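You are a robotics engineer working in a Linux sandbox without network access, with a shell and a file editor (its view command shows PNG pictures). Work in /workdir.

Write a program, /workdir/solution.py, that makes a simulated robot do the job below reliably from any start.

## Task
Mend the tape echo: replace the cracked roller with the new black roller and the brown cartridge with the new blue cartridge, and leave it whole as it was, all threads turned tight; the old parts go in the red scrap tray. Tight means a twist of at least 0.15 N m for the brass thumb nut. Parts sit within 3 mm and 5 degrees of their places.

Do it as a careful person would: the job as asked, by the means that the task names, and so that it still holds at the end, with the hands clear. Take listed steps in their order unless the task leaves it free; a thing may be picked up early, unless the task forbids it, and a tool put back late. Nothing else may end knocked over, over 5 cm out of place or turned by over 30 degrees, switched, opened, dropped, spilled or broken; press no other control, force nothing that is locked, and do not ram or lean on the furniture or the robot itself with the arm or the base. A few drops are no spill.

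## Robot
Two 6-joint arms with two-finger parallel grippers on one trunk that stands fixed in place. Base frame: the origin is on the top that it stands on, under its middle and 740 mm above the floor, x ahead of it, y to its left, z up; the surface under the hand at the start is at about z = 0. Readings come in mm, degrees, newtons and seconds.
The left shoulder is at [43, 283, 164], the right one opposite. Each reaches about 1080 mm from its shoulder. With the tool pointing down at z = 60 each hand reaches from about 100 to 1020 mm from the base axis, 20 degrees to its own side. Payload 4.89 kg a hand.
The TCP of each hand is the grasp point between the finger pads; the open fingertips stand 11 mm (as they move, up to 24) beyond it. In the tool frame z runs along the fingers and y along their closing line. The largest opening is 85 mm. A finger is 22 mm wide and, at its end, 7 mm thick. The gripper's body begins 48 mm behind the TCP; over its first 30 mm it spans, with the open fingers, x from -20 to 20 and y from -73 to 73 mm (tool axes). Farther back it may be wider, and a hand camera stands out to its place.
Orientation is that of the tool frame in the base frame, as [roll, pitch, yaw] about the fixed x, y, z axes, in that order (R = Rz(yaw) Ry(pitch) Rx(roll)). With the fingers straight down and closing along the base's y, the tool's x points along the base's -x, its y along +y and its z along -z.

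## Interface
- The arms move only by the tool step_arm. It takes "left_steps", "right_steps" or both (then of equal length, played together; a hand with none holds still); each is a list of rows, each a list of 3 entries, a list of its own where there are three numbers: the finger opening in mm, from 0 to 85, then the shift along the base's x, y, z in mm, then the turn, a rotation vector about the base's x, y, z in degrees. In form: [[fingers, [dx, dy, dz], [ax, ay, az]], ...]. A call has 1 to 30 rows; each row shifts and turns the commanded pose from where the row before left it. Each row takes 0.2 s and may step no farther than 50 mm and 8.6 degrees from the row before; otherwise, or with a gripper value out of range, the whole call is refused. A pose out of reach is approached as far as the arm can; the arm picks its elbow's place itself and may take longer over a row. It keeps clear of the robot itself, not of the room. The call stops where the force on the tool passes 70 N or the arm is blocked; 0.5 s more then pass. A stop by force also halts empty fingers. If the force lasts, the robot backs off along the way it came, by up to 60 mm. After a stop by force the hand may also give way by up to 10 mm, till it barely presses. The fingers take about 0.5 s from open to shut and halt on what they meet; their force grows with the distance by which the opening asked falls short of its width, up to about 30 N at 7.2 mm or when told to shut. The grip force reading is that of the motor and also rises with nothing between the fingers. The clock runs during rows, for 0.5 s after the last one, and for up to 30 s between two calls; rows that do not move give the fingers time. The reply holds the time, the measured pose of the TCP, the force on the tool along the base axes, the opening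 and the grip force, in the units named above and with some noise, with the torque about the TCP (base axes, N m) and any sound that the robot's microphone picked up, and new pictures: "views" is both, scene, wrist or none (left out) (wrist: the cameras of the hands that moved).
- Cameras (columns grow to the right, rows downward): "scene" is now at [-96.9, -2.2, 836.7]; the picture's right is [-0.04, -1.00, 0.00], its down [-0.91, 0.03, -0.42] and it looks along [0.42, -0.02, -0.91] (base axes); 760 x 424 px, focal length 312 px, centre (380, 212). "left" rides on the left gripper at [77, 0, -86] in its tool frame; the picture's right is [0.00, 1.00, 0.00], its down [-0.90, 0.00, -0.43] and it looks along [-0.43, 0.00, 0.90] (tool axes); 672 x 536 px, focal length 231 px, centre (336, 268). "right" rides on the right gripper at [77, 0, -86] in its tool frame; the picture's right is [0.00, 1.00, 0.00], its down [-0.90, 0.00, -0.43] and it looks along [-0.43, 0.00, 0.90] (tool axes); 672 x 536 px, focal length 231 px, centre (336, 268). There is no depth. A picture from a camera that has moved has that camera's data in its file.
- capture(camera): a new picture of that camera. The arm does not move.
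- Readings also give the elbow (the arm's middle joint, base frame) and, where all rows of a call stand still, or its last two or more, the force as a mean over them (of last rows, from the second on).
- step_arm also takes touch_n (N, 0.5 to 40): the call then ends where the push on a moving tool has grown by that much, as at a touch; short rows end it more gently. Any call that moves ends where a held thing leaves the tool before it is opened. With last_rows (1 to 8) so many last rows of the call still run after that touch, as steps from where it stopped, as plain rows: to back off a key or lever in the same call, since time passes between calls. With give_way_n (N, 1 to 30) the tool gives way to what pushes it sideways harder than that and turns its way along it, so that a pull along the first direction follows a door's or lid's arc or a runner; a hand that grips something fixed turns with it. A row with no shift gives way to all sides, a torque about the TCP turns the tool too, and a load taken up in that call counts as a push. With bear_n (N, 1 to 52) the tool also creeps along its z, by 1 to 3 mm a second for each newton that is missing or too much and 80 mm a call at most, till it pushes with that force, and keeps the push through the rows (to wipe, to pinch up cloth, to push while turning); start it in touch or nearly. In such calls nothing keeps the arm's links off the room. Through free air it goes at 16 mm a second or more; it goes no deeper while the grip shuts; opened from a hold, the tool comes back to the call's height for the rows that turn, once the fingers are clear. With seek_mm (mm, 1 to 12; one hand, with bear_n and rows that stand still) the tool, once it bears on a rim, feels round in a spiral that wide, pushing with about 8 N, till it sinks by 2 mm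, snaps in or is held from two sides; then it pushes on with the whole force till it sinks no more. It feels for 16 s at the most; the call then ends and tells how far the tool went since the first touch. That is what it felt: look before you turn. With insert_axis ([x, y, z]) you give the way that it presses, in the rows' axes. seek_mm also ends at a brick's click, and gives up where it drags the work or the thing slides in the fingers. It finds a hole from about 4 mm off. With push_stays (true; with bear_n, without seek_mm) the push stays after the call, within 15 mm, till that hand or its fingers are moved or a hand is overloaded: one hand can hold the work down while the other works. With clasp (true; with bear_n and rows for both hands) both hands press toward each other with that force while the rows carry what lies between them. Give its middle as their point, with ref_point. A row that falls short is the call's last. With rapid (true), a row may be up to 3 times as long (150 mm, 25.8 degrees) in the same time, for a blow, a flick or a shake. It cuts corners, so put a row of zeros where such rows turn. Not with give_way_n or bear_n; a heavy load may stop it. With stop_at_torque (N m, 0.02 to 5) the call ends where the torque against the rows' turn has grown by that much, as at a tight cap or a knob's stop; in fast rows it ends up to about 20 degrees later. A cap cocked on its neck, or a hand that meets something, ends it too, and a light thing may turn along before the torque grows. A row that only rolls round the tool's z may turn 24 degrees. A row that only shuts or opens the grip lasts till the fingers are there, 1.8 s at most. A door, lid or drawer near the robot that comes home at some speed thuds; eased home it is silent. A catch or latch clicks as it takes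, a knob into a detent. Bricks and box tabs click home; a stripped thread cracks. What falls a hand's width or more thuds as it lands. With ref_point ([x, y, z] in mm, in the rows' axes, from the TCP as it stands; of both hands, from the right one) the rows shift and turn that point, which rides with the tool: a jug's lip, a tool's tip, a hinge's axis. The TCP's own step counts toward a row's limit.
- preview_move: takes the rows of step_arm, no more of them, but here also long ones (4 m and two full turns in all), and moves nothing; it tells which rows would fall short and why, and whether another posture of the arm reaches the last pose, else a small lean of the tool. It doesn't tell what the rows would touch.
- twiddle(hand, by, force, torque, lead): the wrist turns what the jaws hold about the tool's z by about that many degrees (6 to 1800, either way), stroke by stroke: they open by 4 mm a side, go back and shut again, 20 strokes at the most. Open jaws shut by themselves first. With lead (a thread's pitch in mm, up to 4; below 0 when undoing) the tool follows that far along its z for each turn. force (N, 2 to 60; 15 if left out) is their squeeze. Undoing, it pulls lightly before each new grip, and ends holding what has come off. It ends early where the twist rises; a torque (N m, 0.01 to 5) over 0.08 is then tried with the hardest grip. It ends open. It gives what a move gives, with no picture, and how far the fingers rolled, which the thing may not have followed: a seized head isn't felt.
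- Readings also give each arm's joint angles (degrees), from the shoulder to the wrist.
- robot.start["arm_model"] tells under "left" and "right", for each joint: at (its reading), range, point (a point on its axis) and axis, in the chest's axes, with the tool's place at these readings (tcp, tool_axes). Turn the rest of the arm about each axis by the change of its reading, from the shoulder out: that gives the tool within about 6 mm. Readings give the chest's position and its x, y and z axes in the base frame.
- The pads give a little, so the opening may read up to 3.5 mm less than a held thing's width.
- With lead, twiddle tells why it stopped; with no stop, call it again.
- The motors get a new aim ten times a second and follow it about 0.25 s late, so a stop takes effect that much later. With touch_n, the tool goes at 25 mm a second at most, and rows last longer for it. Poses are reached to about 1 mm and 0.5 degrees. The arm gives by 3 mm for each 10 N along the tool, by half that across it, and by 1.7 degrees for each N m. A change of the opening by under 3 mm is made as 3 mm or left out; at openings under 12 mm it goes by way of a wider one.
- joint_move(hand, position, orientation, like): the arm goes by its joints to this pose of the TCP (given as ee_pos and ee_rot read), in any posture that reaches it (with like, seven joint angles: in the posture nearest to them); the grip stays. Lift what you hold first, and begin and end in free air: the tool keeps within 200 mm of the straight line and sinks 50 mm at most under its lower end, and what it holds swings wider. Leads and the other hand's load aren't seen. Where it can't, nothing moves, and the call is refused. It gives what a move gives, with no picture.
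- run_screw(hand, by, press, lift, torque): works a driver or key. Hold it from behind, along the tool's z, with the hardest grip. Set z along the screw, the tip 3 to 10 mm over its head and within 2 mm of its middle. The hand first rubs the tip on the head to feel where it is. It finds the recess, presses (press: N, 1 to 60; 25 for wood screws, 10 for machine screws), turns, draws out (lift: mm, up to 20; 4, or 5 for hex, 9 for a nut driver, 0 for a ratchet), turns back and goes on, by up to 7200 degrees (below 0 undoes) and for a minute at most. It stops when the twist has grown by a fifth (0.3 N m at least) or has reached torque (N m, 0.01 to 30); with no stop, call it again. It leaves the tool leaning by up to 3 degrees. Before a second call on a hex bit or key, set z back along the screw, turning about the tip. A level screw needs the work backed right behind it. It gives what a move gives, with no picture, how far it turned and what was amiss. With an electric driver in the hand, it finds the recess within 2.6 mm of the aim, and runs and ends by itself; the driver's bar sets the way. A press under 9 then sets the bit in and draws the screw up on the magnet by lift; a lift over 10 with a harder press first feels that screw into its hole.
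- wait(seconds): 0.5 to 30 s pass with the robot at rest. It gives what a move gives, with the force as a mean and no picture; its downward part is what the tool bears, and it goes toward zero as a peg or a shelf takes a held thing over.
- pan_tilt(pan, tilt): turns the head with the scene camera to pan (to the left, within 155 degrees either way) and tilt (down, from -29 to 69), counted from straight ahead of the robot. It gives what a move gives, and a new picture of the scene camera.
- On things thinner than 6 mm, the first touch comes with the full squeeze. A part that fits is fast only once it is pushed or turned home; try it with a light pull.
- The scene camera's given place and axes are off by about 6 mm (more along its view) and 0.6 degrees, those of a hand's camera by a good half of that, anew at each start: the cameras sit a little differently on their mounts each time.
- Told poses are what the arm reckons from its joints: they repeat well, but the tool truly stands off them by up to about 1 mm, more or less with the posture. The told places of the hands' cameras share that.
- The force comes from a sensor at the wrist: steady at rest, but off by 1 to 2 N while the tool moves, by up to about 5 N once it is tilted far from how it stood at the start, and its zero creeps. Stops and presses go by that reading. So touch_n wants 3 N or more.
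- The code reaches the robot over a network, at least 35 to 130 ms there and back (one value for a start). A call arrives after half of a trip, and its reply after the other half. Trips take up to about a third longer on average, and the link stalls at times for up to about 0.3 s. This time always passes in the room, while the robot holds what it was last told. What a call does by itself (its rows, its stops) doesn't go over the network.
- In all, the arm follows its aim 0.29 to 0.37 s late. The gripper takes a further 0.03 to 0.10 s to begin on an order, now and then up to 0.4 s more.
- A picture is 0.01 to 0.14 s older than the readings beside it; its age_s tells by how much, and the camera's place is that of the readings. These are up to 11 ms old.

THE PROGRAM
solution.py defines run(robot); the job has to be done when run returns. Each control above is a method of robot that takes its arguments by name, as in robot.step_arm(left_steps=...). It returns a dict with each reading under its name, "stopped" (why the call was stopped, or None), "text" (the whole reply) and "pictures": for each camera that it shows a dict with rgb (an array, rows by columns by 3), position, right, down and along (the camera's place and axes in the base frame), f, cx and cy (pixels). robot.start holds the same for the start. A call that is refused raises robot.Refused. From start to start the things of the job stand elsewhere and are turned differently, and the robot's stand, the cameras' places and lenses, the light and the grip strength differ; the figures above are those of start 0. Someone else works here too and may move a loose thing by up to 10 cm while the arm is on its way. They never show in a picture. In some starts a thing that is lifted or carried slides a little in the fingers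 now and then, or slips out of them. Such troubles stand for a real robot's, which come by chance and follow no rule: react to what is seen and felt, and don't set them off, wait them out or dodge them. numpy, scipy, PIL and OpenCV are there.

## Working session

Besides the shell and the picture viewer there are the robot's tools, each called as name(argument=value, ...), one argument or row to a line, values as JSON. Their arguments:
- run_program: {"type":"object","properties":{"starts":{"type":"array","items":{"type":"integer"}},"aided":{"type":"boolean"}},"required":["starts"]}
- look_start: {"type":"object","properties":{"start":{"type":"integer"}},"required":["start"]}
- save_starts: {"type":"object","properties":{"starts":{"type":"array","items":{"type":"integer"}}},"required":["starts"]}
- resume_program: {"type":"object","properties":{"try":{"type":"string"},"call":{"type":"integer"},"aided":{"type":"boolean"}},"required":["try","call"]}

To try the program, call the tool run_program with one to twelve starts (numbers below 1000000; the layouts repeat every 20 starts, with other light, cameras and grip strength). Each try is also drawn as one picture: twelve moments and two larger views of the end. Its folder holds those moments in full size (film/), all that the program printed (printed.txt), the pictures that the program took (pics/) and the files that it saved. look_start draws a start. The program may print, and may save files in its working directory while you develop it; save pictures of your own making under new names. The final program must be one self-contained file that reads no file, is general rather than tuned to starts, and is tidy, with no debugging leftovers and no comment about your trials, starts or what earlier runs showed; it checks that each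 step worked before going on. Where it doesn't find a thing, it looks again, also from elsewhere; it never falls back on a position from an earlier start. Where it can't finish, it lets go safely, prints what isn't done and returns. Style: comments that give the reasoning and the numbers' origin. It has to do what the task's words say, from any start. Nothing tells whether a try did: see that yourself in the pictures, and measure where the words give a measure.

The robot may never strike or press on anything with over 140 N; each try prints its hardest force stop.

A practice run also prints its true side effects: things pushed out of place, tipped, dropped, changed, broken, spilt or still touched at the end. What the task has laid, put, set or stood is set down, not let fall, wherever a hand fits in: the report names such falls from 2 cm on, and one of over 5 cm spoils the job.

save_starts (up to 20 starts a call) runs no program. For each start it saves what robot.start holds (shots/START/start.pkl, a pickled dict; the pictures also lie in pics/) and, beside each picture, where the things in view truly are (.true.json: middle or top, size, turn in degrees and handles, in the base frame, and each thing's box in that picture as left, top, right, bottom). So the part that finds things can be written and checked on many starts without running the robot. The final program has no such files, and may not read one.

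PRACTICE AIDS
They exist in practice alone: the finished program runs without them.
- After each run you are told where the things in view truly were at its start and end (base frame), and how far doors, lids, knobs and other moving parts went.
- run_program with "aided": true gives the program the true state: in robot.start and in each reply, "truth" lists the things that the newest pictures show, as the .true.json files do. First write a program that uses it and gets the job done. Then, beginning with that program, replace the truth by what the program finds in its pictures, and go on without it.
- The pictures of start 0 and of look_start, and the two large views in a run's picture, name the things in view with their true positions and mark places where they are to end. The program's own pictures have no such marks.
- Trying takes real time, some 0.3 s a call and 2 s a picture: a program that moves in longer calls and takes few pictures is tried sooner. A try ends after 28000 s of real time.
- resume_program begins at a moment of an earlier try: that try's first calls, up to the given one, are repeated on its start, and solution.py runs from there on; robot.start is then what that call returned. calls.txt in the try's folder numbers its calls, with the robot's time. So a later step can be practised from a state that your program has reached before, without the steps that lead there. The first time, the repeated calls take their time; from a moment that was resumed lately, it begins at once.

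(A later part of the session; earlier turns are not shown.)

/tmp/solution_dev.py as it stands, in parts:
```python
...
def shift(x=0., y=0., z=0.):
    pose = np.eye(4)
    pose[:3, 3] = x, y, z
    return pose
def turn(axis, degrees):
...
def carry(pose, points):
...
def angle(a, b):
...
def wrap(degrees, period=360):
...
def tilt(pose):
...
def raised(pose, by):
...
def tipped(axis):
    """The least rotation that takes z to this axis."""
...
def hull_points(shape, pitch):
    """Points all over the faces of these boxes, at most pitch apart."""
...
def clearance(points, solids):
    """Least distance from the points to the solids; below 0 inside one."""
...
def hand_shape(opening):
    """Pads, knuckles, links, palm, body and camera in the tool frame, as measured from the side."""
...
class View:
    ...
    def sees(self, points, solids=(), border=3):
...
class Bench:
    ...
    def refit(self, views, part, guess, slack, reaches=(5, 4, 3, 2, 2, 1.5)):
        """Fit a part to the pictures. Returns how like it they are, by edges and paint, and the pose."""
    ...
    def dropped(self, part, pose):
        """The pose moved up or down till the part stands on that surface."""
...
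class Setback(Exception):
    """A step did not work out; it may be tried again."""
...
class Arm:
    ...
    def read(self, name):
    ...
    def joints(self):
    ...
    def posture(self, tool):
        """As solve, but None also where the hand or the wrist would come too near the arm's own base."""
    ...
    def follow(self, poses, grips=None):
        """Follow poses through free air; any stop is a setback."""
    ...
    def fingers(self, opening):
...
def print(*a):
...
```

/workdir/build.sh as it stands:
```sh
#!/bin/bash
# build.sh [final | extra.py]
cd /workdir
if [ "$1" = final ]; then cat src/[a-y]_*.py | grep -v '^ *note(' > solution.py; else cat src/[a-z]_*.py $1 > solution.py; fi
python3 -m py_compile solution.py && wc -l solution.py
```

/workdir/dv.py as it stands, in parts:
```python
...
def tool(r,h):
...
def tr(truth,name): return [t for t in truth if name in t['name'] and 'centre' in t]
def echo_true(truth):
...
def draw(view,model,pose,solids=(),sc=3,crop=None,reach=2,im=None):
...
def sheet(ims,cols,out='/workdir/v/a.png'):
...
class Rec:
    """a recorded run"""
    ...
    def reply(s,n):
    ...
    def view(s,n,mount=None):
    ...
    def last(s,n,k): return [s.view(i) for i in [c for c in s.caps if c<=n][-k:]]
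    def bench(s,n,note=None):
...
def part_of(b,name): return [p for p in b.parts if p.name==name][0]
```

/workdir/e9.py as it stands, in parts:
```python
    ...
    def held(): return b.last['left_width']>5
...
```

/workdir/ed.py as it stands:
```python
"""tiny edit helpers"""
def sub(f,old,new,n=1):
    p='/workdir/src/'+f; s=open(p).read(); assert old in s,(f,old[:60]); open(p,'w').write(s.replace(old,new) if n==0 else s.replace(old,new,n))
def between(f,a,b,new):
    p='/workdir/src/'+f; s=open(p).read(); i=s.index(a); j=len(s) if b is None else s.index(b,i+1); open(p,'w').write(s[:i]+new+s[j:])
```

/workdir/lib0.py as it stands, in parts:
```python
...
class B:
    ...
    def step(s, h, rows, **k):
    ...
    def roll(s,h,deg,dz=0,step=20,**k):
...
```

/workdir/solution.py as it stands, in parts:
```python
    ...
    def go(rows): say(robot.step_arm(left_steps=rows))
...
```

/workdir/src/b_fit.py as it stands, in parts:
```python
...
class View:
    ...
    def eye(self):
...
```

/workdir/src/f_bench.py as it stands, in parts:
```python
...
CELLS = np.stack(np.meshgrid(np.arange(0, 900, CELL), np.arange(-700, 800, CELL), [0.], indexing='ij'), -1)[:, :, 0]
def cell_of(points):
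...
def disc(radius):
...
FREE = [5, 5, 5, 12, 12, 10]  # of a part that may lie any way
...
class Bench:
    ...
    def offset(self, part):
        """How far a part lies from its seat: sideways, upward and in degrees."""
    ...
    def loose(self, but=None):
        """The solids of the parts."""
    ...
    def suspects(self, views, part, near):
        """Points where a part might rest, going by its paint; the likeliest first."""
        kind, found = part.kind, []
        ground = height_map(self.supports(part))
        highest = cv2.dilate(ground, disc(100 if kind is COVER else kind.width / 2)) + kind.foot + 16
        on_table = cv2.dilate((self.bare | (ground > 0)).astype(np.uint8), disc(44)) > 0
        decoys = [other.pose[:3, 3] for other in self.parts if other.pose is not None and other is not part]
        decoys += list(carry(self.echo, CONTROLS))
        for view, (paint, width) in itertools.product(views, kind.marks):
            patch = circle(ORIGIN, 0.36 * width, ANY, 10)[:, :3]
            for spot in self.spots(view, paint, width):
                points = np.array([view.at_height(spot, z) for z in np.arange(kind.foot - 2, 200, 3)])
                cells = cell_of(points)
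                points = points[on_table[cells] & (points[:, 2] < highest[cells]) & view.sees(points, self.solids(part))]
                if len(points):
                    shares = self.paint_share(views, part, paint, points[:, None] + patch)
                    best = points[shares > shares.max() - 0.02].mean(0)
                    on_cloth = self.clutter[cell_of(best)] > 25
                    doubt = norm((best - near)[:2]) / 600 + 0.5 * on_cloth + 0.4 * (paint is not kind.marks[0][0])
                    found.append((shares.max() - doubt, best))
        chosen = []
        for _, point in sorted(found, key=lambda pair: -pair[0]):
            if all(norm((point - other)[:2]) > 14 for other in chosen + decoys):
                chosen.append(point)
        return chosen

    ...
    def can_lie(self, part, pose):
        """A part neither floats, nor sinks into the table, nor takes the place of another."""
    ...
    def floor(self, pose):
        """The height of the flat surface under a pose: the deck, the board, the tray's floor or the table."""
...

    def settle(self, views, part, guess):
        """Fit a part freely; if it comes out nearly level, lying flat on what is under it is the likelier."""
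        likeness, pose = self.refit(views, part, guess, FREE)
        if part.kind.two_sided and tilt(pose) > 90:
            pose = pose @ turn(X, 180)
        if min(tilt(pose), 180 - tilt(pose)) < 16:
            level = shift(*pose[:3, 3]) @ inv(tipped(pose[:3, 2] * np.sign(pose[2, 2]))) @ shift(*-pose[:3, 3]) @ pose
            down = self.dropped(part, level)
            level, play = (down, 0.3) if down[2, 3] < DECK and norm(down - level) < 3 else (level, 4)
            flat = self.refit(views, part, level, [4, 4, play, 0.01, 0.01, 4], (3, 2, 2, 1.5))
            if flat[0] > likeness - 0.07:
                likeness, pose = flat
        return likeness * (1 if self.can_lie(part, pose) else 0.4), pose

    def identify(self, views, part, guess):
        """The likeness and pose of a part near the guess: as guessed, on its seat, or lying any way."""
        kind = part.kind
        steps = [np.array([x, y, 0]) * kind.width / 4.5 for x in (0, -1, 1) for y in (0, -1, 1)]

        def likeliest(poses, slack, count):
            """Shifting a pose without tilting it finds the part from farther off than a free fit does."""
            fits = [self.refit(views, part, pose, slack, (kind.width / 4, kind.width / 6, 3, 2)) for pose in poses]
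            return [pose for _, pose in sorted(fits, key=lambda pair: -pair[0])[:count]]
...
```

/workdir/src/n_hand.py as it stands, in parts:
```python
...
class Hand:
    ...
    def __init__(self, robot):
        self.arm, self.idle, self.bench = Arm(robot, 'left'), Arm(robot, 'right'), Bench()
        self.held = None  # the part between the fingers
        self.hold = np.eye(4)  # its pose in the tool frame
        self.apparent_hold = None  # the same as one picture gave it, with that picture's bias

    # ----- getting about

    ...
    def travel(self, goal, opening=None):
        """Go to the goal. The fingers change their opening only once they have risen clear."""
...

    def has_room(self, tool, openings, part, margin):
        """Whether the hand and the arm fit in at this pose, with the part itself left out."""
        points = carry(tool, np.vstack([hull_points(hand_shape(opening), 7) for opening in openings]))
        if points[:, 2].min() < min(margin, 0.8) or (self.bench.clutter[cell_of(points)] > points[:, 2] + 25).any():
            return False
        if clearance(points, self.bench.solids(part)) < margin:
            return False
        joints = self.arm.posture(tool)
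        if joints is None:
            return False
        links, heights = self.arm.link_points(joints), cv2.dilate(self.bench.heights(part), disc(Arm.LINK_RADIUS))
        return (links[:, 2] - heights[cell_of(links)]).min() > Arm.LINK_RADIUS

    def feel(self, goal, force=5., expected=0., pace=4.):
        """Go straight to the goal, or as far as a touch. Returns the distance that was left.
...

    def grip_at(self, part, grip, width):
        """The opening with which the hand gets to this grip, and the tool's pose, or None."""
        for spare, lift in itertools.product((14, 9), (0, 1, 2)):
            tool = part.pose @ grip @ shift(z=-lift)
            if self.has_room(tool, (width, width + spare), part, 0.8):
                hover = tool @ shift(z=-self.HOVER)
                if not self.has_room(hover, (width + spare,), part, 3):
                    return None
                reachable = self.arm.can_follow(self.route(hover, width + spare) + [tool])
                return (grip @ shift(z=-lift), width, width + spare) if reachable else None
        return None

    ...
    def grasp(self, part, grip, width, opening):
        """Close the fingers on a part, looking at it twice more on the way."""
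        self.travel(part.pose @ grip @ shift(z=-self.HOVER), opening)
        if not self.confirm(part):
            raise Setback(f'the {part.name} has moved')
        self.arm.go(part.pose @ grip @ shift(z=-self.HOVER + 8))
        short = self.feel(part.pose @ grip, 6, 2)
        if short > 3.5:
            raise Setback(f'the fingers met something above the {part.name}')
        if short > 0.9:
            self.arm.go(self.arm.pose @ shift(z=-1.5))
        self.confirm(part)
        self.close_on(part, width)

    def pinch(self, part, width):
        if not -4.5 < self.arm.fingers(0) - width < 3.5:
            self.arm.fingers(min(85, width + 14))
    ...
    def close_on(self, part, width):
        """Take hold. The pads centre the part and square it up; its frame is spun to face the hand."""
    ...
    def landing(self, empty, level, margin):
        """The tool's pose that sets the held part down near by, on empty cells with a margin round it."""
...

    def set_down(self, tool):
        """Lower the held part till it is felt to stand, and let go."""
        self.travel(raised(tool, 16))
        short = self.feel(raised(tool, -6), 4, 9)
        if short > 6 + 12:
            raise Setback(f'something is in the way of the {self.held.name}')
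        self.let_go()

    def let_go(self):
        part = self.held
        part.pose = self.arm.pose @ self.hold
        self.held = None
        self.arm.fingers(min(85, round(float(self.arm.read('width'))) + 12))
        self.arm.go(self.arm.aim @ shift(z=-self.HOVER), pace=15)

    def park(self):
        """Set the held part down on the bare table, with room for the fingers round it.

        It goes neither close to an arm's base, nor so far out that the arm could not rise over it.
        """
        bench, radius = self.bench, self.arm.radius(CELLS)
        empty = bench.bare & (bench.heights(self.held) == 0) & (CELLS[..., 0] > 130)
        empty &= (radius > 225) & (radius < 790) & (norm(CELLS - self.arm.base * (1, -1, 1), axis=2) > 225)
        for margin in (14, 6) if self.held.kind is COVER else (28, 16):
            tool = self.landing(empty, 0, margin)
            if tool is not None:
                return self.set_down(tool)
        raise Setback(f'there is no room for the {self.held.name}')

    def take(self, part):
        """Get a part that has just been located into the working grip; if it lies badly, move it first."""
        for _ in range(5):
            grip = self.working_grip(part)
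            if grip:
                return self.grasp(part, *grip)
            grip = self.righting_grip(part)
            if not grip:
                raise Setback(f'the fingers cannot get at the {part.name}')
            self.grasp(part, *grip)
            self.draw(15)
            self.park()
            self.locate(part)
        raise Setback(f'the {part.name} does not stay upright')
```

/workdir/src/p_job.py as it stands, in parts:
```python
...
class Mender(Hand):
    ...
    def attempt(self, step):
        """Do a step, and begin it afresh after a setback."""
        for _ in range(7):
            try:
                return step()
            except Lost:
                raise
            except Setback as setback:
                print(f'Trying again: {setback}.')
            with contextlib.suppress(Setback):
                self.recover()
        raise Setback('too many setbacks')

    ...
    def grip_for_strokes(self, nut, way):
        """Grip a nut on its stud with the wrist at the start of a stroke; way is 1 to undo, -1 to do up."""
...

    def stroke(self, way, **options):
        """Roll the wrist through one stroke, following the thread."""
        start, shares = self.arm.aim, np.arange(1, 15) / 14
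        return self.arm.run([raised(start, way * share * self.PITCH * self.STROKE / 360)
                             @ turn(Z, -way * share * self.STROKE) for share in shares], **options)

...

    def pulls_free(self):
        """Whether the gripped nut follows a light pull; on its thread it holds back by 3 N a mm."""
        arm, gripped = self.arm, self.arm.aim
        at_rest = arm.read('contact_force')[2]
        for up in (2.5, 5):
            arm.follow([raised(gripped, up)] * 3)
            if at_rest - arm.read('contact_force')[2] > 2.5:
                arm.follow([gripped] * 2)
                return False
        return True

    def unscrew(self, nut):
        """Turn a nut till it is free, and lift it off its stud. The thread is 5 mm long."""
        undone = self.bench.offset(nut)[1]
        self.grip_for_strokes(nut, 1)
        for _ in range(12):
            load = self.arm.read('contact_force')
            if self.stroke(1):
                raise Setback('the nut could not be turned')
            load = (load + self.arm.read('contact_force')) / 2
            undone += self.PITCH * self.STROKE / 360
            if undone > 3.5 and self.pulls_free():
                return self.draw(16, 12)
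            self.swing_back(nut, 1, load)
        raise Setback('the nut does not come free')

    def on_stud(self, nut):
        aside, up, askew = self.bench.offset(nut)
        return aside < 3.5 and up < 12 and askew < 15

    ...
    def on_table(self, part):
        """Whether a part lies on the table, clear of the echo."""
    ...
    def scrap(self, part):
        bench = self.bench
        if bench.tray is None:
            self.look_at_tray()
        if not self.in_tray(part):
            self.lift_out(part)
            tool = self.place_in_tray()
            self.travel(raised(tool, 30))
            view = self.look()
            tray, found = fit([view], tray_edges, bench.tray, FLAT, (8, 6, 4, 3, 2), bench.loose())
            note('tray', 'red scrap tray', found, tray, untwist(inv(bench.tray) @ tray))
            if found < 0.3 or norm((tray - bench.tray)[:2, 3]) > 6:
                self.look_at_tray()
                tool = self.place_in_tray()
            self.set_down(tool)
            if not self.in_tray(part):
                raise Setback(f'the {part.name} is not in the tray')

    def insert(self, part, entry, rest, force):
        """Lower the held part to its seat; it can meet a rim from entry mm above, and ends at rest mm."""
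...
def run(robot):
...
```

```bash
cd /workdir && cat src/b_fit.py | sed -n 1,200p; python3 - <<'E'
from dv import *
r=Rec('032_start136')
n=335
b=r.bench(n); vs=r.last(n,2); cap=b.cap
print([v.eye.round() for v in vs])
t=tr(vs[0].truth,'roller cap')[0]; print(t['centre'])
P=cap.pose
lv=shift(*P[:3,3]); dn=b.dropped(cap,lv)
fl=b.refit(vs,cap,dn,[4,4,.3,.01,.01,4],(3,2,2,1.5)); print(fl[0],fl[1][:3,3])
T=shift(*t['centre'])@shift(z=-.5)
ims=[draw(v,CAP.edges,p,sc=8,crop=330) for p in (P,fl[1],T) for v in vs]
sheet(ims,6)
E
```

```text
# ---------------------------------------------------------------------------------------------
# Pictures, and fitting a model's edges to them
# ---------------------------------------------------------------------------------------------

# An edge sample is a row: point (3), tangent (3), outward direction (3), kind, half width.
# ANY is a step of any colour, DARK and LIGHT say how the inside looks, STRIPE is a thin dark line.
ANY, DARK, LIGHT, STRIPE = range(4)
EDGE_SEEN = 0.07  # contrast across 2 px that stands clear of the grain of wood and sensor


def samples(points, tangent, outward, kind, half_width=0.):
    rows = np.empty((len(points), 11))
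    rows[:, :3], rows[:, 3:6], rows[:, 6:9], rows[:, 9:] = points, tangent, outward, (kind, half_width)
    return rows


def segment(a, b, outward, kind, pitch, half_width=0.):
    a, b = np.array(a, float), np.array(b, float)
    count = max(2, int(norm(b - a) / pitch))
    at = (np.arange(count)[:, None] + 0.5) / count
    return samples(a + at * (b - a), unit(b - a), outward, kind, half_width)


def circle(centre, radius, kind, count, half_width=0.):
    at = (np.arange(count) + 0.5) * 2 * np.pi / count
    out = np.c_[np.cos(at), np.sin(at), 0 * at]
    return samples(centre + radius * out, np.cross(Z, out), out, kind, half_width)


def rectangle(centre, half_x, half_y, kind, pitch, corner=0.):
    sides = []
    for out, along, depth, half in ((X, Y, half_x, half_y), (Y, X, half_y, half_x)):
        for s in (1, -1):
            middle, reach = centre + s * depth * out, (half - corner) * along
            sides.append(segment(middle - reach, middle + reach, s * out, kind, pitch))
    return np.vstack(sides)


def cylinder(eye, centre, radius, height, kind, count, crease=False):
    """The outline of an upright cylinder as seen from the eye; with crease, all the near face's rim."""
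    to_eye, found = eye - centre, []
    for s in (1, -1):
        rim = circle(centre + s * height / 2 * Z, radius, kind, count)
        side_seen = rim[:, 6:9] @ to_eye > radius
        face_seen = s * to_eye[2] > height / 2
        found.append(rim[(side_seen != face_seen) | (face_seen and crease)])
    distance = norm(to_eye[:2])
    if distance > 1.5 * radius:
        for s in (1, -1):
            out = turn(Z, s * np.degrees(np.arccos(radius / distance)))[:3, :2] @ unit(to_eye[:2])
            middle = centre + radius * out
            found.append(segment(middle - 0.4 * height * Z, middle + 0.4 * height * Z, out, kind, 2.5))
    return np.vstack(found)


def block(eye, centre, half, kind, pitch, fillet=0.):
    """The outline of a box with rounded edges as seen from the eye."""
    to_eye, axes, half, found = eye - centre, np.eye(3), np.array(half, float), []
    for i, j, k in ((0, 1, 2), (1, 2, 0), (2, 0, 1)):
        for s, t in itertools.product((1, -1), repeat=2):
            if (s * to_eye[i] > half[i]) == (t * to_eye[j] > half[j]):
                continue
            core = centre + s * (half[i] - fillet) * axes[i] + t * (half[j] - fillet) * axes[j]
            out = unit(np.cross(axes[k], eye - core))
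            out *= np.sign(s * out[i] + t * out[j])
            reach = (half[k] - fillet - 1) * axes[k]
            found.append(segment(core + fillet * out - reach, core + fillet * out + reach, out, kind, pitch))
    return np.vstack(found)


class View:
    """One picture, with the camera's place and the solids that stand in its way."""

    def __init__(self, picture, mount, blockers=()):
        self.rgb = cv2.GaussianBlur(picture['rgb'].astype(np.float32), (0, 0), 0.6)
        self.f, self.centre = picture['f'], np.array([picture['cx'], picture['cy']]) - 0.5
        self.told = shift(*picture['position'])
        axes = np.array([picture[k] for k in ('right', 'down', 'along')]).T
        self.told[:3, :3] = Rotation.from_matrix(axes).as_matrix()
        self.pose = self.told @ mount
        self.blockers, self.masks = list(blockers), {}

    @property
    def eye(self):
        return self.pose[:3, 3]

    def tint(self):
        """Logarithms of red over green, of green over blue and of the brightness, then shade and oddness.

        A camera's gain and colour cast only add a constant to these.
        """
        level = np.log(self.rgb + 6)
        tint = np.dstack([-np.diff(level, axis=2), level.mean(2)])
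        coarse = np.clip((tint + (2, 2, -2)) * 60, 0, 255).astype(np.uint8)
        against = cv2.medianBlur(coarse, 91) / np.float32(60) - coarse / np.float32(60)
        return np.dstack([tint, against[..., 2], norm(against[..., :2], axis=2)])

    def project(self, points):
        local = carry(inv(self.pose), points)
        return self.centre + self.f * local[..., :2] / np.maximum(local[..., 2:], 1e-3)

    def ray(self, pixel):
        return self.pose[:3, :3] @ unit(np.r_[(np.asarray(pixel) - self.centre) / self.f, 1])

    def at_height(self, pixel, z):
        way = self.ray(pixel)
        return self.eye + way * (z - self.eye[2]) / min(way[2], -1e-3)

    def sees(self, points, solids=(), border=3):
        pixels = self.project(points)
        inside = ((pixels > border) & (pixels < np.array(self.rgb.shape[1::-1]) - 1 - border)).all(1)
        return inside & ~hidden(points, self.eye, self.blockers + list(solids))

    def pick(self, layer, pixels):
        pixels = np.clip(pixels, -9, 9999).astype(np.float32)
        return cv2.remap(layer, pixels[..., 0], pixels[..., 1], cv2.INTER_LINEAR)

    def find_edges(self, pixels, normals, kinds, half_widths, reach):
        """Offset along each normal (px) and contrast of the best edge of its kind within reach."""
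        gap = np.clip(np.round(2 * half_widths), 2, 8).astype(int)[:, None]
        last = int(2 * reach) + 1
        at = np.arange(-last - 10, last + 11) / 2
        along = normals[:, ::-1] * (1, -1)
        lines = pixels[:, None] + at[:, None] * normals[:, None]
        profile = sum(self.pick(self.rgb, lines + k * along[:, None]) for k in (-1, 0, 1)) / 3
        step = (profile[:, 4:] - profile[:, :-4]) / (profile[:, 6:-6].mean((1, 2), keepdims=True) + 25)
        rise, rows, at = step.mean(2), np.arange(len(step))[:, None], at[10:-10]
        index = np.arange(len(at)) + 8
        contrast = np.choose(kinds[:, None].astype(int), [
            norm(step[:, index], axis=2) / np.sqrt(3), rise[:, index], -rise[:, index],
            np.minimum(rise[rows, index + gap], -rise[rows, index - gap])
            + (rise[rows, index + gap] - rise[rows, index - gap]) / 2])
        middle, before, after = contrast[:, 1:-1], contrast[:, :-2], contrast[:, 2:]
        peaks = np.where((middle >= before) & (middle >= after), np.maximum(middle, 0), 0)
        best = (rows[:, 0], (np.sqrt(peaks) * np.exp(-(at[1:-1] / reach) ** 2 / 2)).argmax(1))
        bend = np.minimum(before[best] + after[best] - 2 * middle[best], -1e-6)
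        return at[1:-1][best[1]] + np.clip((before[best] - after[best]) / bend, -1, 1) / 4, peaks[best]


def match(view, model, pose, reach, solids=()):
    """Pair the model's visible edge samples with the picture's edges.

    Returns the samples, their offsets (px), contrasts, and how each offset answers a small shift
    of its point in the camera's axes.
    """
    rows = model(carry(inv(pose), view.eye))
    rows = rows[view.sees(carry(pose, rows[:, :3]), solids)]
    if not len(rows):
        return rows, np.zeros(0), np.zeros(0), np.zeros((0, 3))
    to_camera = inv(view.pose) @ pose
    points, rotation = carry(to_camera, rows[:, :3]), to_camera[:3, :3]
    across = np.cross(points, rows[:, 3:6] @ rotation.T)
    outward = (across * (rows[:, 6:9] @ rotation.T)).sum(1, keepdims=True)
    across *= np.where(outward < 0, -1, 1) / np.maximum(norm(across[:, :2], axis=1, keepdims=True), 1e-9)
    gain = across * view.f / points[:, 2:]
    half_widths = rows[:, 10] * (gain * (rows[:, 6:9] @ rotation.T)).sum(1)
    pixels = view.centre + view.f * points[:, :2] / points[:, 2:]
    return (rows, *view.find_edges(pixels, across[:, :2], rows[:, 9], half_widths, reach), gain)


def fit(views, model, pose, slack, reaches=(6, 4, 3, 2, 2, 1.5), solids=(), mount_slack=None):
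    """Move the pose till the model's edges lie on those of the pictures (robust Gauss-Newton).

    slack is how far the pose may be off: mm along, then degrees about its own axes. With
    mount_slack the camera's seat on the hand is fitted too, and the views are corrected by it.
    Returns the pose and the share of the model's visible edges that were found where it puts them.
    """
    first, seat = pose, np.eye(4)
    stiffness = 1 / np.r_[slack, mount_slack or [1e-4] * 6] ** 2
    for reach in reaches:
        normal, pull = np.diag(stiffness), -stiffness * np.r_[untwist(inv(first) @ pose), untwist(seat)]
        for view in views:
            rows, offset, contrast, gain = match(view, model, pose, reach, solids)
            to_camera = inv(view.pose) @ pose
            own = gain @ to_camera[:3, :3]
            slope = np.c_[own, np.radians(np.cross(rows[:, :3], own)),
                          -gain, -np.radians(np.cross(carry(to_camera, rows[:, :3]), gain))]
            weight = np.clip(contrast / EDGE_SEEN - 0.5, 0, 1) / (1 + (offset / (0.4 * reach)) ** 2)
            normal, pull = normal + slope.T * weight @ slope, pull + slope.T * weight @ offset
        step = np.linalg.solve(normal, pull)
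        pose, seat = pose @ twist(step[:6]), seat @ twist(step[6:])
        for view in views if mount_slack else ():
            view.pose = view.pose @ twist(step[6:])
    return pose, support(views, model, pose, solids)


def support(views, model, pose, solids=()):
    found = np.concatenate([np.clip(contrast / EDGE_SEEN - 0.5, 0, 1) * np.exp(-(offset / 1.1) ** 4)
                            for _, offset, contrast, _ in (match(v, model, pose, 2, solids) for v in views)])
    return found.sum() / max(len(found), 20)
[array([230., 325., 158.]), array([299., 326., 193.])]
[303.0, 324.0, 6.0]
0.7537845586453381 [303.72 323.49   4.89]
```

View /workdir/v/a.png

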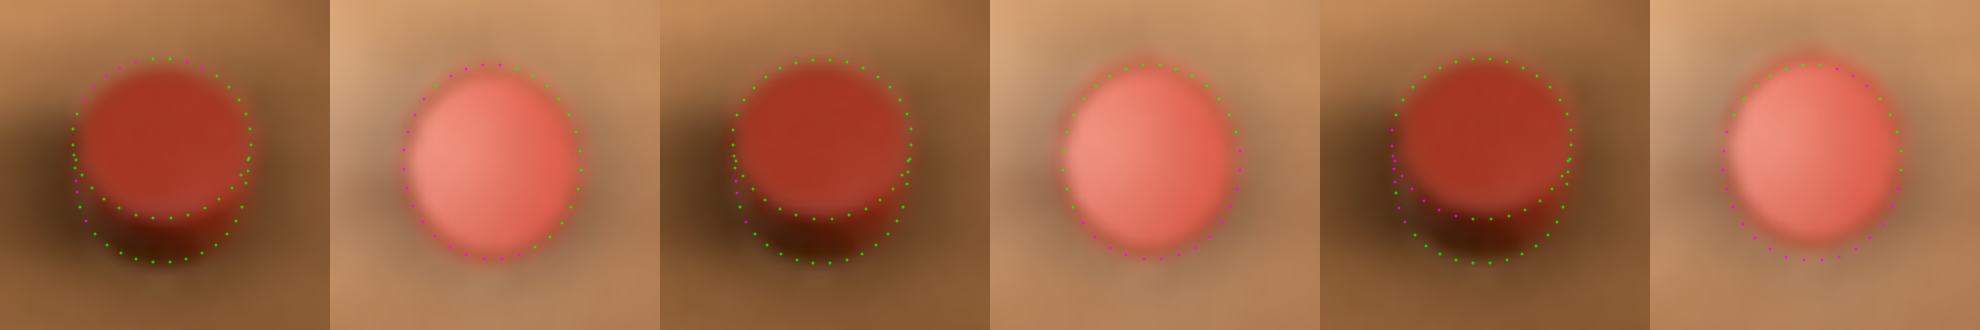

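```bash
cd /workdir && python3 - <<'E'
from dv import *
import glob
rows=[]
for d in sorted(glob.glob('runs/03[12]_*')):
    r=Rec(d[5:]); out=[]
    for i,(name,k,rep) in enumerate(r.calls):
        st=k.get('left_steps')
        if name=='step_arm' and st and len(st)==14 and st[0][0]==0 and st[0][2][2]>20 and 'left_width' in rep:
            out.append((rep['left_width'],rep['left_wrist_torque'][2]))
    o=np.array(out)
    if len(o): print(d[5:],len(o),'w',o[:,0].min(),np.median(o[:,0]),o[:,0].max(),'Tz',o[:,1].min(),np.median(o[:,1]),o[:,1].max())
r=Rec('032_start133')
for i,(name,k,rep) in enumerate(r.calls):
    if name=='step_arm' and k.get('touch_n')==6 and rep['stopped'] and i>r.notes[-1]['n']-60:
        T=tool(rep,'left'); b=r.bench(i); e=echo_true([c[2]['truth'] for c in r.calls[:i] if c[2].get('truth') and tr(c[2]['truth'],'green tape')][-1])
        pts=hull_points(hand_shape(rep['left_width']),2)
        print(i,T[:3,3],rep['left_width'],rep['left_contact_force'],rep['left_wrist_torque'],'clear est',clearance(carry(T,pts),[(b.echo,ECHO)]).round(1),'true',clearance(carry(T,pts),[(e,ECHO)]).round(1))
        L=carry(inv(T)@e,hull_points(ECHO[:1],2)); L=L[(abs(L[:,0])<45)&(L[:,2]<-50)&(abs(L[:,1])<80)]
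        k=np.argsort(abs(L[:,0]))[:3]; print(L[k].round(1))
E
```

```text
031_start104 15 w 24.0 24.0 26.0 Tz -0.04 -0.02 0.01
031_start105 14 w 24.0 24.0 24.0 Tz -0.03 -0.02 0.0
031_start106 15 w 23.9 23.9 25.9 Tz -0.03 -0.02 0.01
031_start107 14 w 23.9 24.1 25.5 Tz -0.03 -0.005 0.03
031_start110 14 w 24.1 24.1 25.8 Tz -0.06 -0.02 -0.01
031_start111 15 w 24.0 24.0 25.9 Tz -0.06 -0.02 0.0
031_start112 14 w 24.0 24.0 26.1 Tz -0.03 -0.015 0.0
031_start113 14 w 23.9 23.9 23.9 Tz -0.05 -0.02 0.03
031_start114 14 w 24.0 24.0 24.0 Tz -0.04 -0.025 -0.01
031_start116 14 w 23.9 23.9 23.9 Tz -0.02 -0.01 0.02
031_start117 14 w 24.0 24.0 25.2 Tz -0.03 -0.025 0.0
032_start100 14 w 24.1 24.1 25.5 Tz -0.04 -0.02 -0.01
032_start101 15 w 24.1 24.1 25.5 Tz -0.04 -0.02 0.01
032_start102 14 w 24.0 24.0 26.0 Tz -0.03 -0.02 0.0
032_start103 14 w 24.1 24.1 25.5 Tz -0.06 -0.03 0.0
032_start108 14 w 23.9 23.9 23.9 Tz -0.03 -0.02 0.01
032_start109 14 w 23.9 23.9 23.9 Tz -0.03 0.0 0.03
032_start115 14 w 24.0 24.0 25.6 Tz -0.03 -0.02 0.01
032_start118 72 w 0.0 25.2 26.0 Tz -0.35 -0.06 0.1
032_start119 44 w 24.0 24.8 26.0 Tz -0.57 -0.07 0.15
032_start133 14 w 24.0 24.0 25.9 Tz -0.03 -0.02 0.0
032_start136 14 w 24.0 24.0 24.3 Tz -0.03 -0.01 0.02
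032_start137 14 w 23.9 23.9 25.1 Tz -0.04 -0.015 0.03
608 [328.4 -15.1  32.3] 40.0 [0.1, -0.3, 0.7] [0.04, 0.06, 0.03] clear est 3.3 true 3.2
[]
609 [328.5 -14.9  32.2] 40.0 [0.2, -0.8, 0.2] [0.12, 0.09, 0.03] clear est 3.4 true 3.3
[]
623 [329.3 -14.7  32.1] 40.5 [0.1, 0.0, 1.5] [0.02, 0.06, 0.0] clear est 4.4 true 4.3
[]
624 [329.3 -14.8  31.8] 40.5 [-0.2, 0.2, 1.0] [-0.03, 0.05, 0.01] clear est 4.1 true 4.0
[]
638 [329.  -14.7  32.7] 40.0 [0.5, 0.4, 1.4] [-0.05, 0.12, 0.0] clear est 3.8 true 3.7
[]
639 [328.9 -14.9  32.5] 40.0 [0.6, 0.6, 1.5] [-0.05, 0.14, -0.01] clear est 3.8 true 3.7
[]
653 [329.1 -14.1  32.3] 40.8 [0.0, 0.0, 1.2] [0.03, 0.07, 0.0] clear est 3.6 true 3.5
[]
654 [329.  -14.1  32.1] 40.8 [0.0, 0.1, 0.9] [0.02, 0.08, -0.01] clear est 3.8 true 3.7
[]
668 [328.9 -15.   32.4] 40.0 [-0.5, -0.2, 0.7] [0.03, -0.03, 0.0] clear est 3.5 true 3.4
[]
669 [328.8 -15.1  32.3] 40.0 [0.1, 0.1, 1.2] [-0.01, 0.09, -0.01] clear est 3.4 true 3.3
[]
```

```bash
cd /workdir && cat > /tmp/e.py <<'E'
import sys; sys.path.insert(0,'/workdir')
from ed import *
# --- settle
between('f_bench.py',"    def settle(self","    def identify(", '''    def settle(self, views, part, guess):
        """Fit a part freely; if it comes out nearly level, lying flat on what is under it is the likelier.

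        That holds all the more where the free fit has it sunk into that surface.
        """
        likeness, pose = self.refit(views, part, guess, FREE)
        if part.kind.two_sided and tilt(pose) > 90:
            pose = pose @ turn(X, 180)
        if min(tilt(pose), 180 - tilt(pose)) < 16:
            level = shift(*pose[:3, 3]) @ inv(tipped(pose[:3, 2] * np.sign(pose[2, 2]))) @ shift(*-pose[:3, 3]) @ pose
            sunk = (self.dropped(part, level) - level)[2, 3]
            lies_flat = self.floor(level) < DECK and -3 < sunk < 6
            slack = [4, 4, 0.3 if lies_flat else 4, 0.01, 0.01, 4]
            flat = self.refit(views, part, raised(level, lies_flat * sunk), slack, (3, 2, 2, 1.5))
            if flat[0] > likeness - 0.07 - 0.05 * lies_flat * max(0, sunk):
                likeness, pose = flat
        likeness *= 1 if self.can_lie(part, pose) else 0.4
        return likeness, raised(pose, max(0, -carry(pose, part.kind.points)[:, 2].min()))

''')
sub('f_bench.py',"""                points = points[on_table[cells] & (points[:, 2] < highest[cells]) & view.sees(points, self.solids(part))]
""","""                in_view = view.sees(points, self.solids(part))
                points = points[in_view & on_table[cells] & (points[:, 2] < highest[cells])]
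""")
# --- room for the hand
between('n_hand.py',"    def has_room(","        joints = self.arm.posture(tool)",'''    def has_room(self, tool, openings, part, margin):
        """Whether the hand and the arm fit in at this pose, with the part itself left out.

        Above the fingers the hand's shape is known less well, so there the margin is 7 mm wider.
        """
        local = np.vstack([hull_points(hand_shape(opening), 7) for opening in openings])
        points, solids = carry(tool, local), self.bench.solids(part)
        if points[:, 2].min() < min(margin, 0.8) or (self.bench.clutter[cell_of(points)] > points[:, 2] + 25).any():
            return False
        if clearance(points, solids) < margin or clearance(points[local[:, 2] < -30], solids) < margin + 7:
            return False
''')
sub('n_hand.py',"""        self.apparent_hold = None  # the same as one picture gave it, with that picture's bias
""","""        self.apparent_hold = None  # the same as one picture gave it, with that picture's bias
        self.misses = []  # tool poses at which a grasp has failed in this step
""")
sub('n_hand.py','''        """The opening with which the hand gets to this grip, and the tool's pose, or None."""
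''','''        """This grip as the hand can get to it, its width and the opening on the way there, or None."""
        if self.missed_twice(part.pose @ grip):
            return None
''')
sub('n_hand.py','''    def grip_at(self''','''    def missed_twice(self, tool):
        """Whether two grasps much like this one have failed; the jaws are the same either way round."""
        return 1 < sum(norm((miss - tool)[:3, 3]) < 12 and angle(miss[:3, 2], tool[:3, 2]) < 12
                       and abs(wrap(angle(miss[:3, 1], tool[:3, 1]), 180)) < 25 for miss in self.misses)

    def grip_at(self''')
sub('n_hand.py',"""        self.arm.go(part.pose @ grip @ shift(z=-self.HOVER + 8))
""","""        self.misses.append(part.pose @ grip)
        self.arm.go(part.pose @ grip @ shift(z=-self.HOVER + 8))
""")
sub('n_hand.py',"""        self.close_on(part, width)

""","""        self.close_on(part, width)
        self.misses.pop()

""")
sub('n_hand.py',"""            if not grip:
                raise Setback(f'the fingers cannot get at""","""            if not grip:
                self.misses.clear()
                raise Setback(f'the fingers cannot get at""")
between('n_hand.py',"    def set_down(","    def let_go(",'''    def lower(self, tool):
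        """Lower the held part till it is felt to stand. Returns by how much that came too early."""
        self.travel(raised(tool, 16))
        return self.feel(raised(tool, -6), 4, 9) - 6

''')
between('n_hand.py',"    def park(","    def take(",'''    def parking_place(self, shunned):
        """The tool's pose that sets the held part on the bare table, with room for the fingers round it.

        It goes neither close to an arm's base, nor so far out that the arm could not rise over it.
        If there is space, it also keeps the hand's half width from the echo's sides.
        """
        bench, radius = self.bench, self.arm.radius(CELLS)
        heights = bench.heights(self.held)
        empty = bench.bare & (heights == 0) & (CELLS[..., 0] > 130) & ~shunned
        empty &= (radius > 225) & (radius < 790) & (norm(CELLS - self.arm.base * (1, -1, 1), axis=2) > 225)
        for margin, berth in ((14, 0), (6, 0)) if self.held.kind is COVER else ((28, 40), (28, 0), (16, 0)):
            tool = self.landing(empty & (cv2.dilate(heights, disc(berth)) < DECK - 5), 0, margin)
            if tool is not None:
                return tool
        raise Setback(f'there is no room for the {self.held.name}')

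    def park(self):
        """Set the held part down on the table.

        An early touch means that something unseen lies there; if it comes elsewhere too, the part
        has only slid down in the fingers.
        """
        shunned = np.zeros(CELLS.shape[:2], bool)
        for allowed in (4.5, 12, 12):
            tool = self.parking_place(shunned)
            if self.lower(tool) < allowed:
                return self.let_go()
            shunned |= norm((CELLS - (tool @ self.hold)[:3, 3])[..., :2], axis=2) < 40
            self.draw(10)
        raise Setback(f'something is in the way of the {self.held.name}')

''')
sub('p_job.py',"""            self.set_down(tool)
""","""            if self.lower(tool) > 12:
                raise Setback(f'something is in the way of the {part.name}')
            self.let_go()
""")
sub('p_job.py','''        for _ in range(7):
            try:
                return step()''','''        self.misses.clear()
        for _ in range(10):
            try:
                return step()''')
between('p_job.py',"    def stroke(","    def pulls_free(",'''    def roll(self, degrees, pace, lead=0., **options):
        """Roll the wrist by pace degrees a row, rising by lead mm a turn. Returns why it stopped, or None."""
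        turns = np.linspace(0, degrees, int(np.ceil(abs(degrees) / pace)) + 1)[1:]
        return self.arm.run([raised(self.arm.aim, lead * by / 360) @ turn(Z, -by) for by in turns], **options)

    def stroke(self, way, torque):
        """Turn the nut through one stroke, following the thread. Returns whether it resisted, and the mean load."""
        load = self.arm.read('contact_force')
        stopped = self.roll(way * self.STROKE, 23, self.PITCH, stop_at_torque=torque)
        return bool(stopped), (load + self.arm.read('contact_force')) / 2

    def swing_back(self, nut, way, side_load):
        """Open, roll back to the start of a stroke, and grip again.

        The hand also gives way to the side load of the last stroke (the arm yields 0.15 mm a
        newton), so that it comes to turn about the stud's true axis and does not shove the echo.
        """
        start = shift(*np.clip(0.1 * side_load[:2], -0.6, 0.6)) @ self.arm.aim
        nut.pose = start @ self.hold
        back = way * self.STROKE / 2 + self.arm.joints[5] * self.arm.axes[5, 2]
        turns = np.linspace(0, back, int(np.ceil(abs(back) / 23)) + 1)
        self.arm.follow([start] + [start @ turn(Z, by) for by in turns], [36] * (len(turns) + 1))
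        self.pinch(nut, NUT.width)

    def loosen(self, nut):
        """Break a nut's hold slowly, since in a fast stroke the pads can ride over its knurls.

        They come every 45 degrees, so a nut that follows for 60 with hardly any twist is loose.
        """
        for _ in range(20):
            self.roll(60, 2)
            self.swing_back(nut, 1, ORIGIN)
            tight = self.roll(60, 5, stop_at_torque=0.1)
            self.swing_back(nut, 1, ORIGIN)
            if not tight:
                return
        self.let_go()
        raise Setback('the nut does not come loose')

''')
between('p_job.py',"    def unscrew(","    def on_stud(",'''    def unscrew(self, nut):
        """Turn a nut till it is free, and lift it off its stud. The thread is 5 mm long."""
        undone = self.bench.offset(nut)[1]
        self.grip_for_strokes(nut, 1)
        self.loosen(nut)
        for _ in range(12):
            resisted, load = self.stroke(1, 0.2)
            if resisted:
                break
            undone += self.PITCH * self.STROKE / 360
            if undone > 3.3 and self.pulls_free():
                return self.draw(16, 12)
            self.swing_back(nut, 1, load)
        self.let_go()
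        raise Setback('the nut does not come free')

''')
sub('p_job.py',"""            load = self.arm.read('contact_force')
            if self.stroke(-1, stop_at_torque=0.1):
                break
            self.swing_back(nut, -1, (load + self.arm.read('contact_force')) / 2)
""","""            resisted, load = self.stroke(-1, 0.1)
            if resisted:
                break
            self.swing_back(nut, -1, load)
""")
E
python3 /tmp/e.py && ./build.sh && python3 - <<'E'
from dv import *
# are all grips that worked in run 032 still allowed?
class Fake:
    def __init__(s,r): s.start=r.calls[0][2]
import glob
for d in sorted(glob.glob('runs/03[12]_*')):
    r=Rec(d[5:]); h=Hand(Fake(r)); bad=[]; prev=None
    for x in r.notes:
        if x['tag']=='hold' and r.calls[x['n']-1][1].get('left_steps',[[1]])[0][0]==0 and len(r.calls[x['n']-1][1]['left_steps'])==3 and prev is not None:
            h.bench=r.bench(0,prev); p=part_of(h.bench,x['name']); T=tool(r.reply(x['n']),'left'); w=p.kind.width
            loc=np.vstack([hull_points(hand_shape(o),7) for o in (w,w+9)]); c=clearance(carry(T,loc[loc[:,2]<-30]),h.bench.solids(p))
            if c<12: bad.append((x['name'],round(c,1),int(T[2,3])))
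        prev=x
    print(d[5:],bad)
E
```

```text
1912 solution.py
031_start104 [('cracked roller', np.float64(10.7), 108), ('red cap', np.float64(3.6), 25), ('brown cartridge', np.float64(11.4), 109), ('blue cartridge', np.float64(1.7), 24), ('left thumb nut', np.float64(8.2), 26), ('right thumb nut', np.float64(10.4), 26)]
031_start105 [('cracked roller', np.float64(10.7), 109), ('new roller', np.float64(9.3), 30), ('red cap', np.float64(11.9), 25), ('brown cartridge', np.float64(8.0), 28), ('left thumb nut', np.float64(9.1), 26), ('right thumb nut', np.float64(11.0), 27)]
031_start106 [('red cap', np.float64(7.6), 25)]
031_start107 [('cracked roller', np.float64(10.3), 108), ('brown cartridge', np.float64(12.0), 110), ('left thumb nut', np.float64(5.6), 26)]
031_start108 []
031_start110 [('cracked roller', np.float64(11.3), 109), ('red cap', np.float64(4.1), 26), ('brown cartridge', np.float64(12.0), 110), ('right thumb nut', np.float64(1.8), 26)]
031_start111 [('cracked roller', np.float64(10.1), 107), ('red cap', np.float64(5.7), 25), ('left thumb nut', np.float64(10.0), 26)]
031_start112 [('cracked roller', np.float64(11.1), 107)]
031_start113 [('cracked roller', np.float64(10.8), 108), ('red cap', np.float64(4.3), 25), ('brown cartridge', np.float64(11.3), 109), ('right thumb nut', np.float64(9.6), 26)]
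031_start114 [('cracked roller', np.float64(10.6), 108), ('new roller', np.float64(0.6), 33)]
031_start116 [('cracked roller', np.float64(11.1), 108), ('left thumb nut', np.float64(10.8), 26)]
031_start117 [('cracked roller', np.float64(10.3), 107), ('new roller', np.float64(1.2), 33)]
032_start100 [('cracked roller', np.float64(10.4), 107), ('red cap', np.float64(4.3), 26), ('brown cartridge', np.float64(0.7), 28)]
032_start101 [('cracked roller', np.float64(11.4), 108), ('red cap', np.float64(6.2), 26), ('left thumb nut', np.float64(10.2), 26), ('right thumb nut', np.float64(9.9), 27)]
032_start102 [('cracked roller', np.float64(9.5), 107), ('new roller', np.float64(4.5), 25), ('red cap', np.float64(7.9), 26), ('brown cartridge', np.float64(12.0), 110)]
032_start103 [('cracked roller', np.float64(9.7), 107), ('red cap', np.float64(8.0), 25), ('left thumb nut', np.float64(10.8), 26), ('right thumb nut', np.float64(5.4), 26)]
032_start108 [('cracked roller', np.float64(10.3), 107), ('brown cartridge', np.float64(11.7), 110), ('left thumb nut', np.float64(8.0), 26)]
032_start109 [('cracked roller', np.float64(10.5), 108), ('red cap', np.float64(4.5), 25), ('brown cartridge', np.float64(11.2), 109), ('left thumb nut', np.float64(11.7), 26), ('right thumb nut', np.float64(9.6), 26)]
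032_start115 [('cracked roller', np.float64(10.3), 107), ('new roller', np.float64(11.8), 33), ('red cap', np.float64(4.6), 25), ('brown cartridge', np.float64(11.6), 109), ('left thumb nut', np.float64(10.2), 29), ('right thumb nut', np.float64(9.9), 26)]
032_start118 [('cracked roller', np.float64(10.1), 108), ('new roller', np.float64(4.5), 34), ('red cap', np.float64(3.8), 25), ('right thumb nut', np.float64(8.2), 27)]
032_start119 [('cracked roller', np.float64(10.6), 108), ('red cap', np.float64(10.5), 25), ('brown cartridge', np.float64(11.6), 109), ('left thumb nut', np.float64(10.2), 26), ('right thumb nut', np.float64(2.6), 26)]
032_start133 [('cracked roller', np.float64(11.9), 109), ('red cap', np.float64(3.3), 25)]
032_start136 [('left thumb nut', np.float64(7.7), 26)]
032_start137 [('cracked roller', np.float64(11.2), 108), ('new roller', np.float64(2.6), 32), ('new roller', np.float64(10.1), 29), ('new roller', np.float64(4.1), 27), ('new roller', np.float64(8.2), 26), ('red cap', np.float64(7.3), 26)]
```

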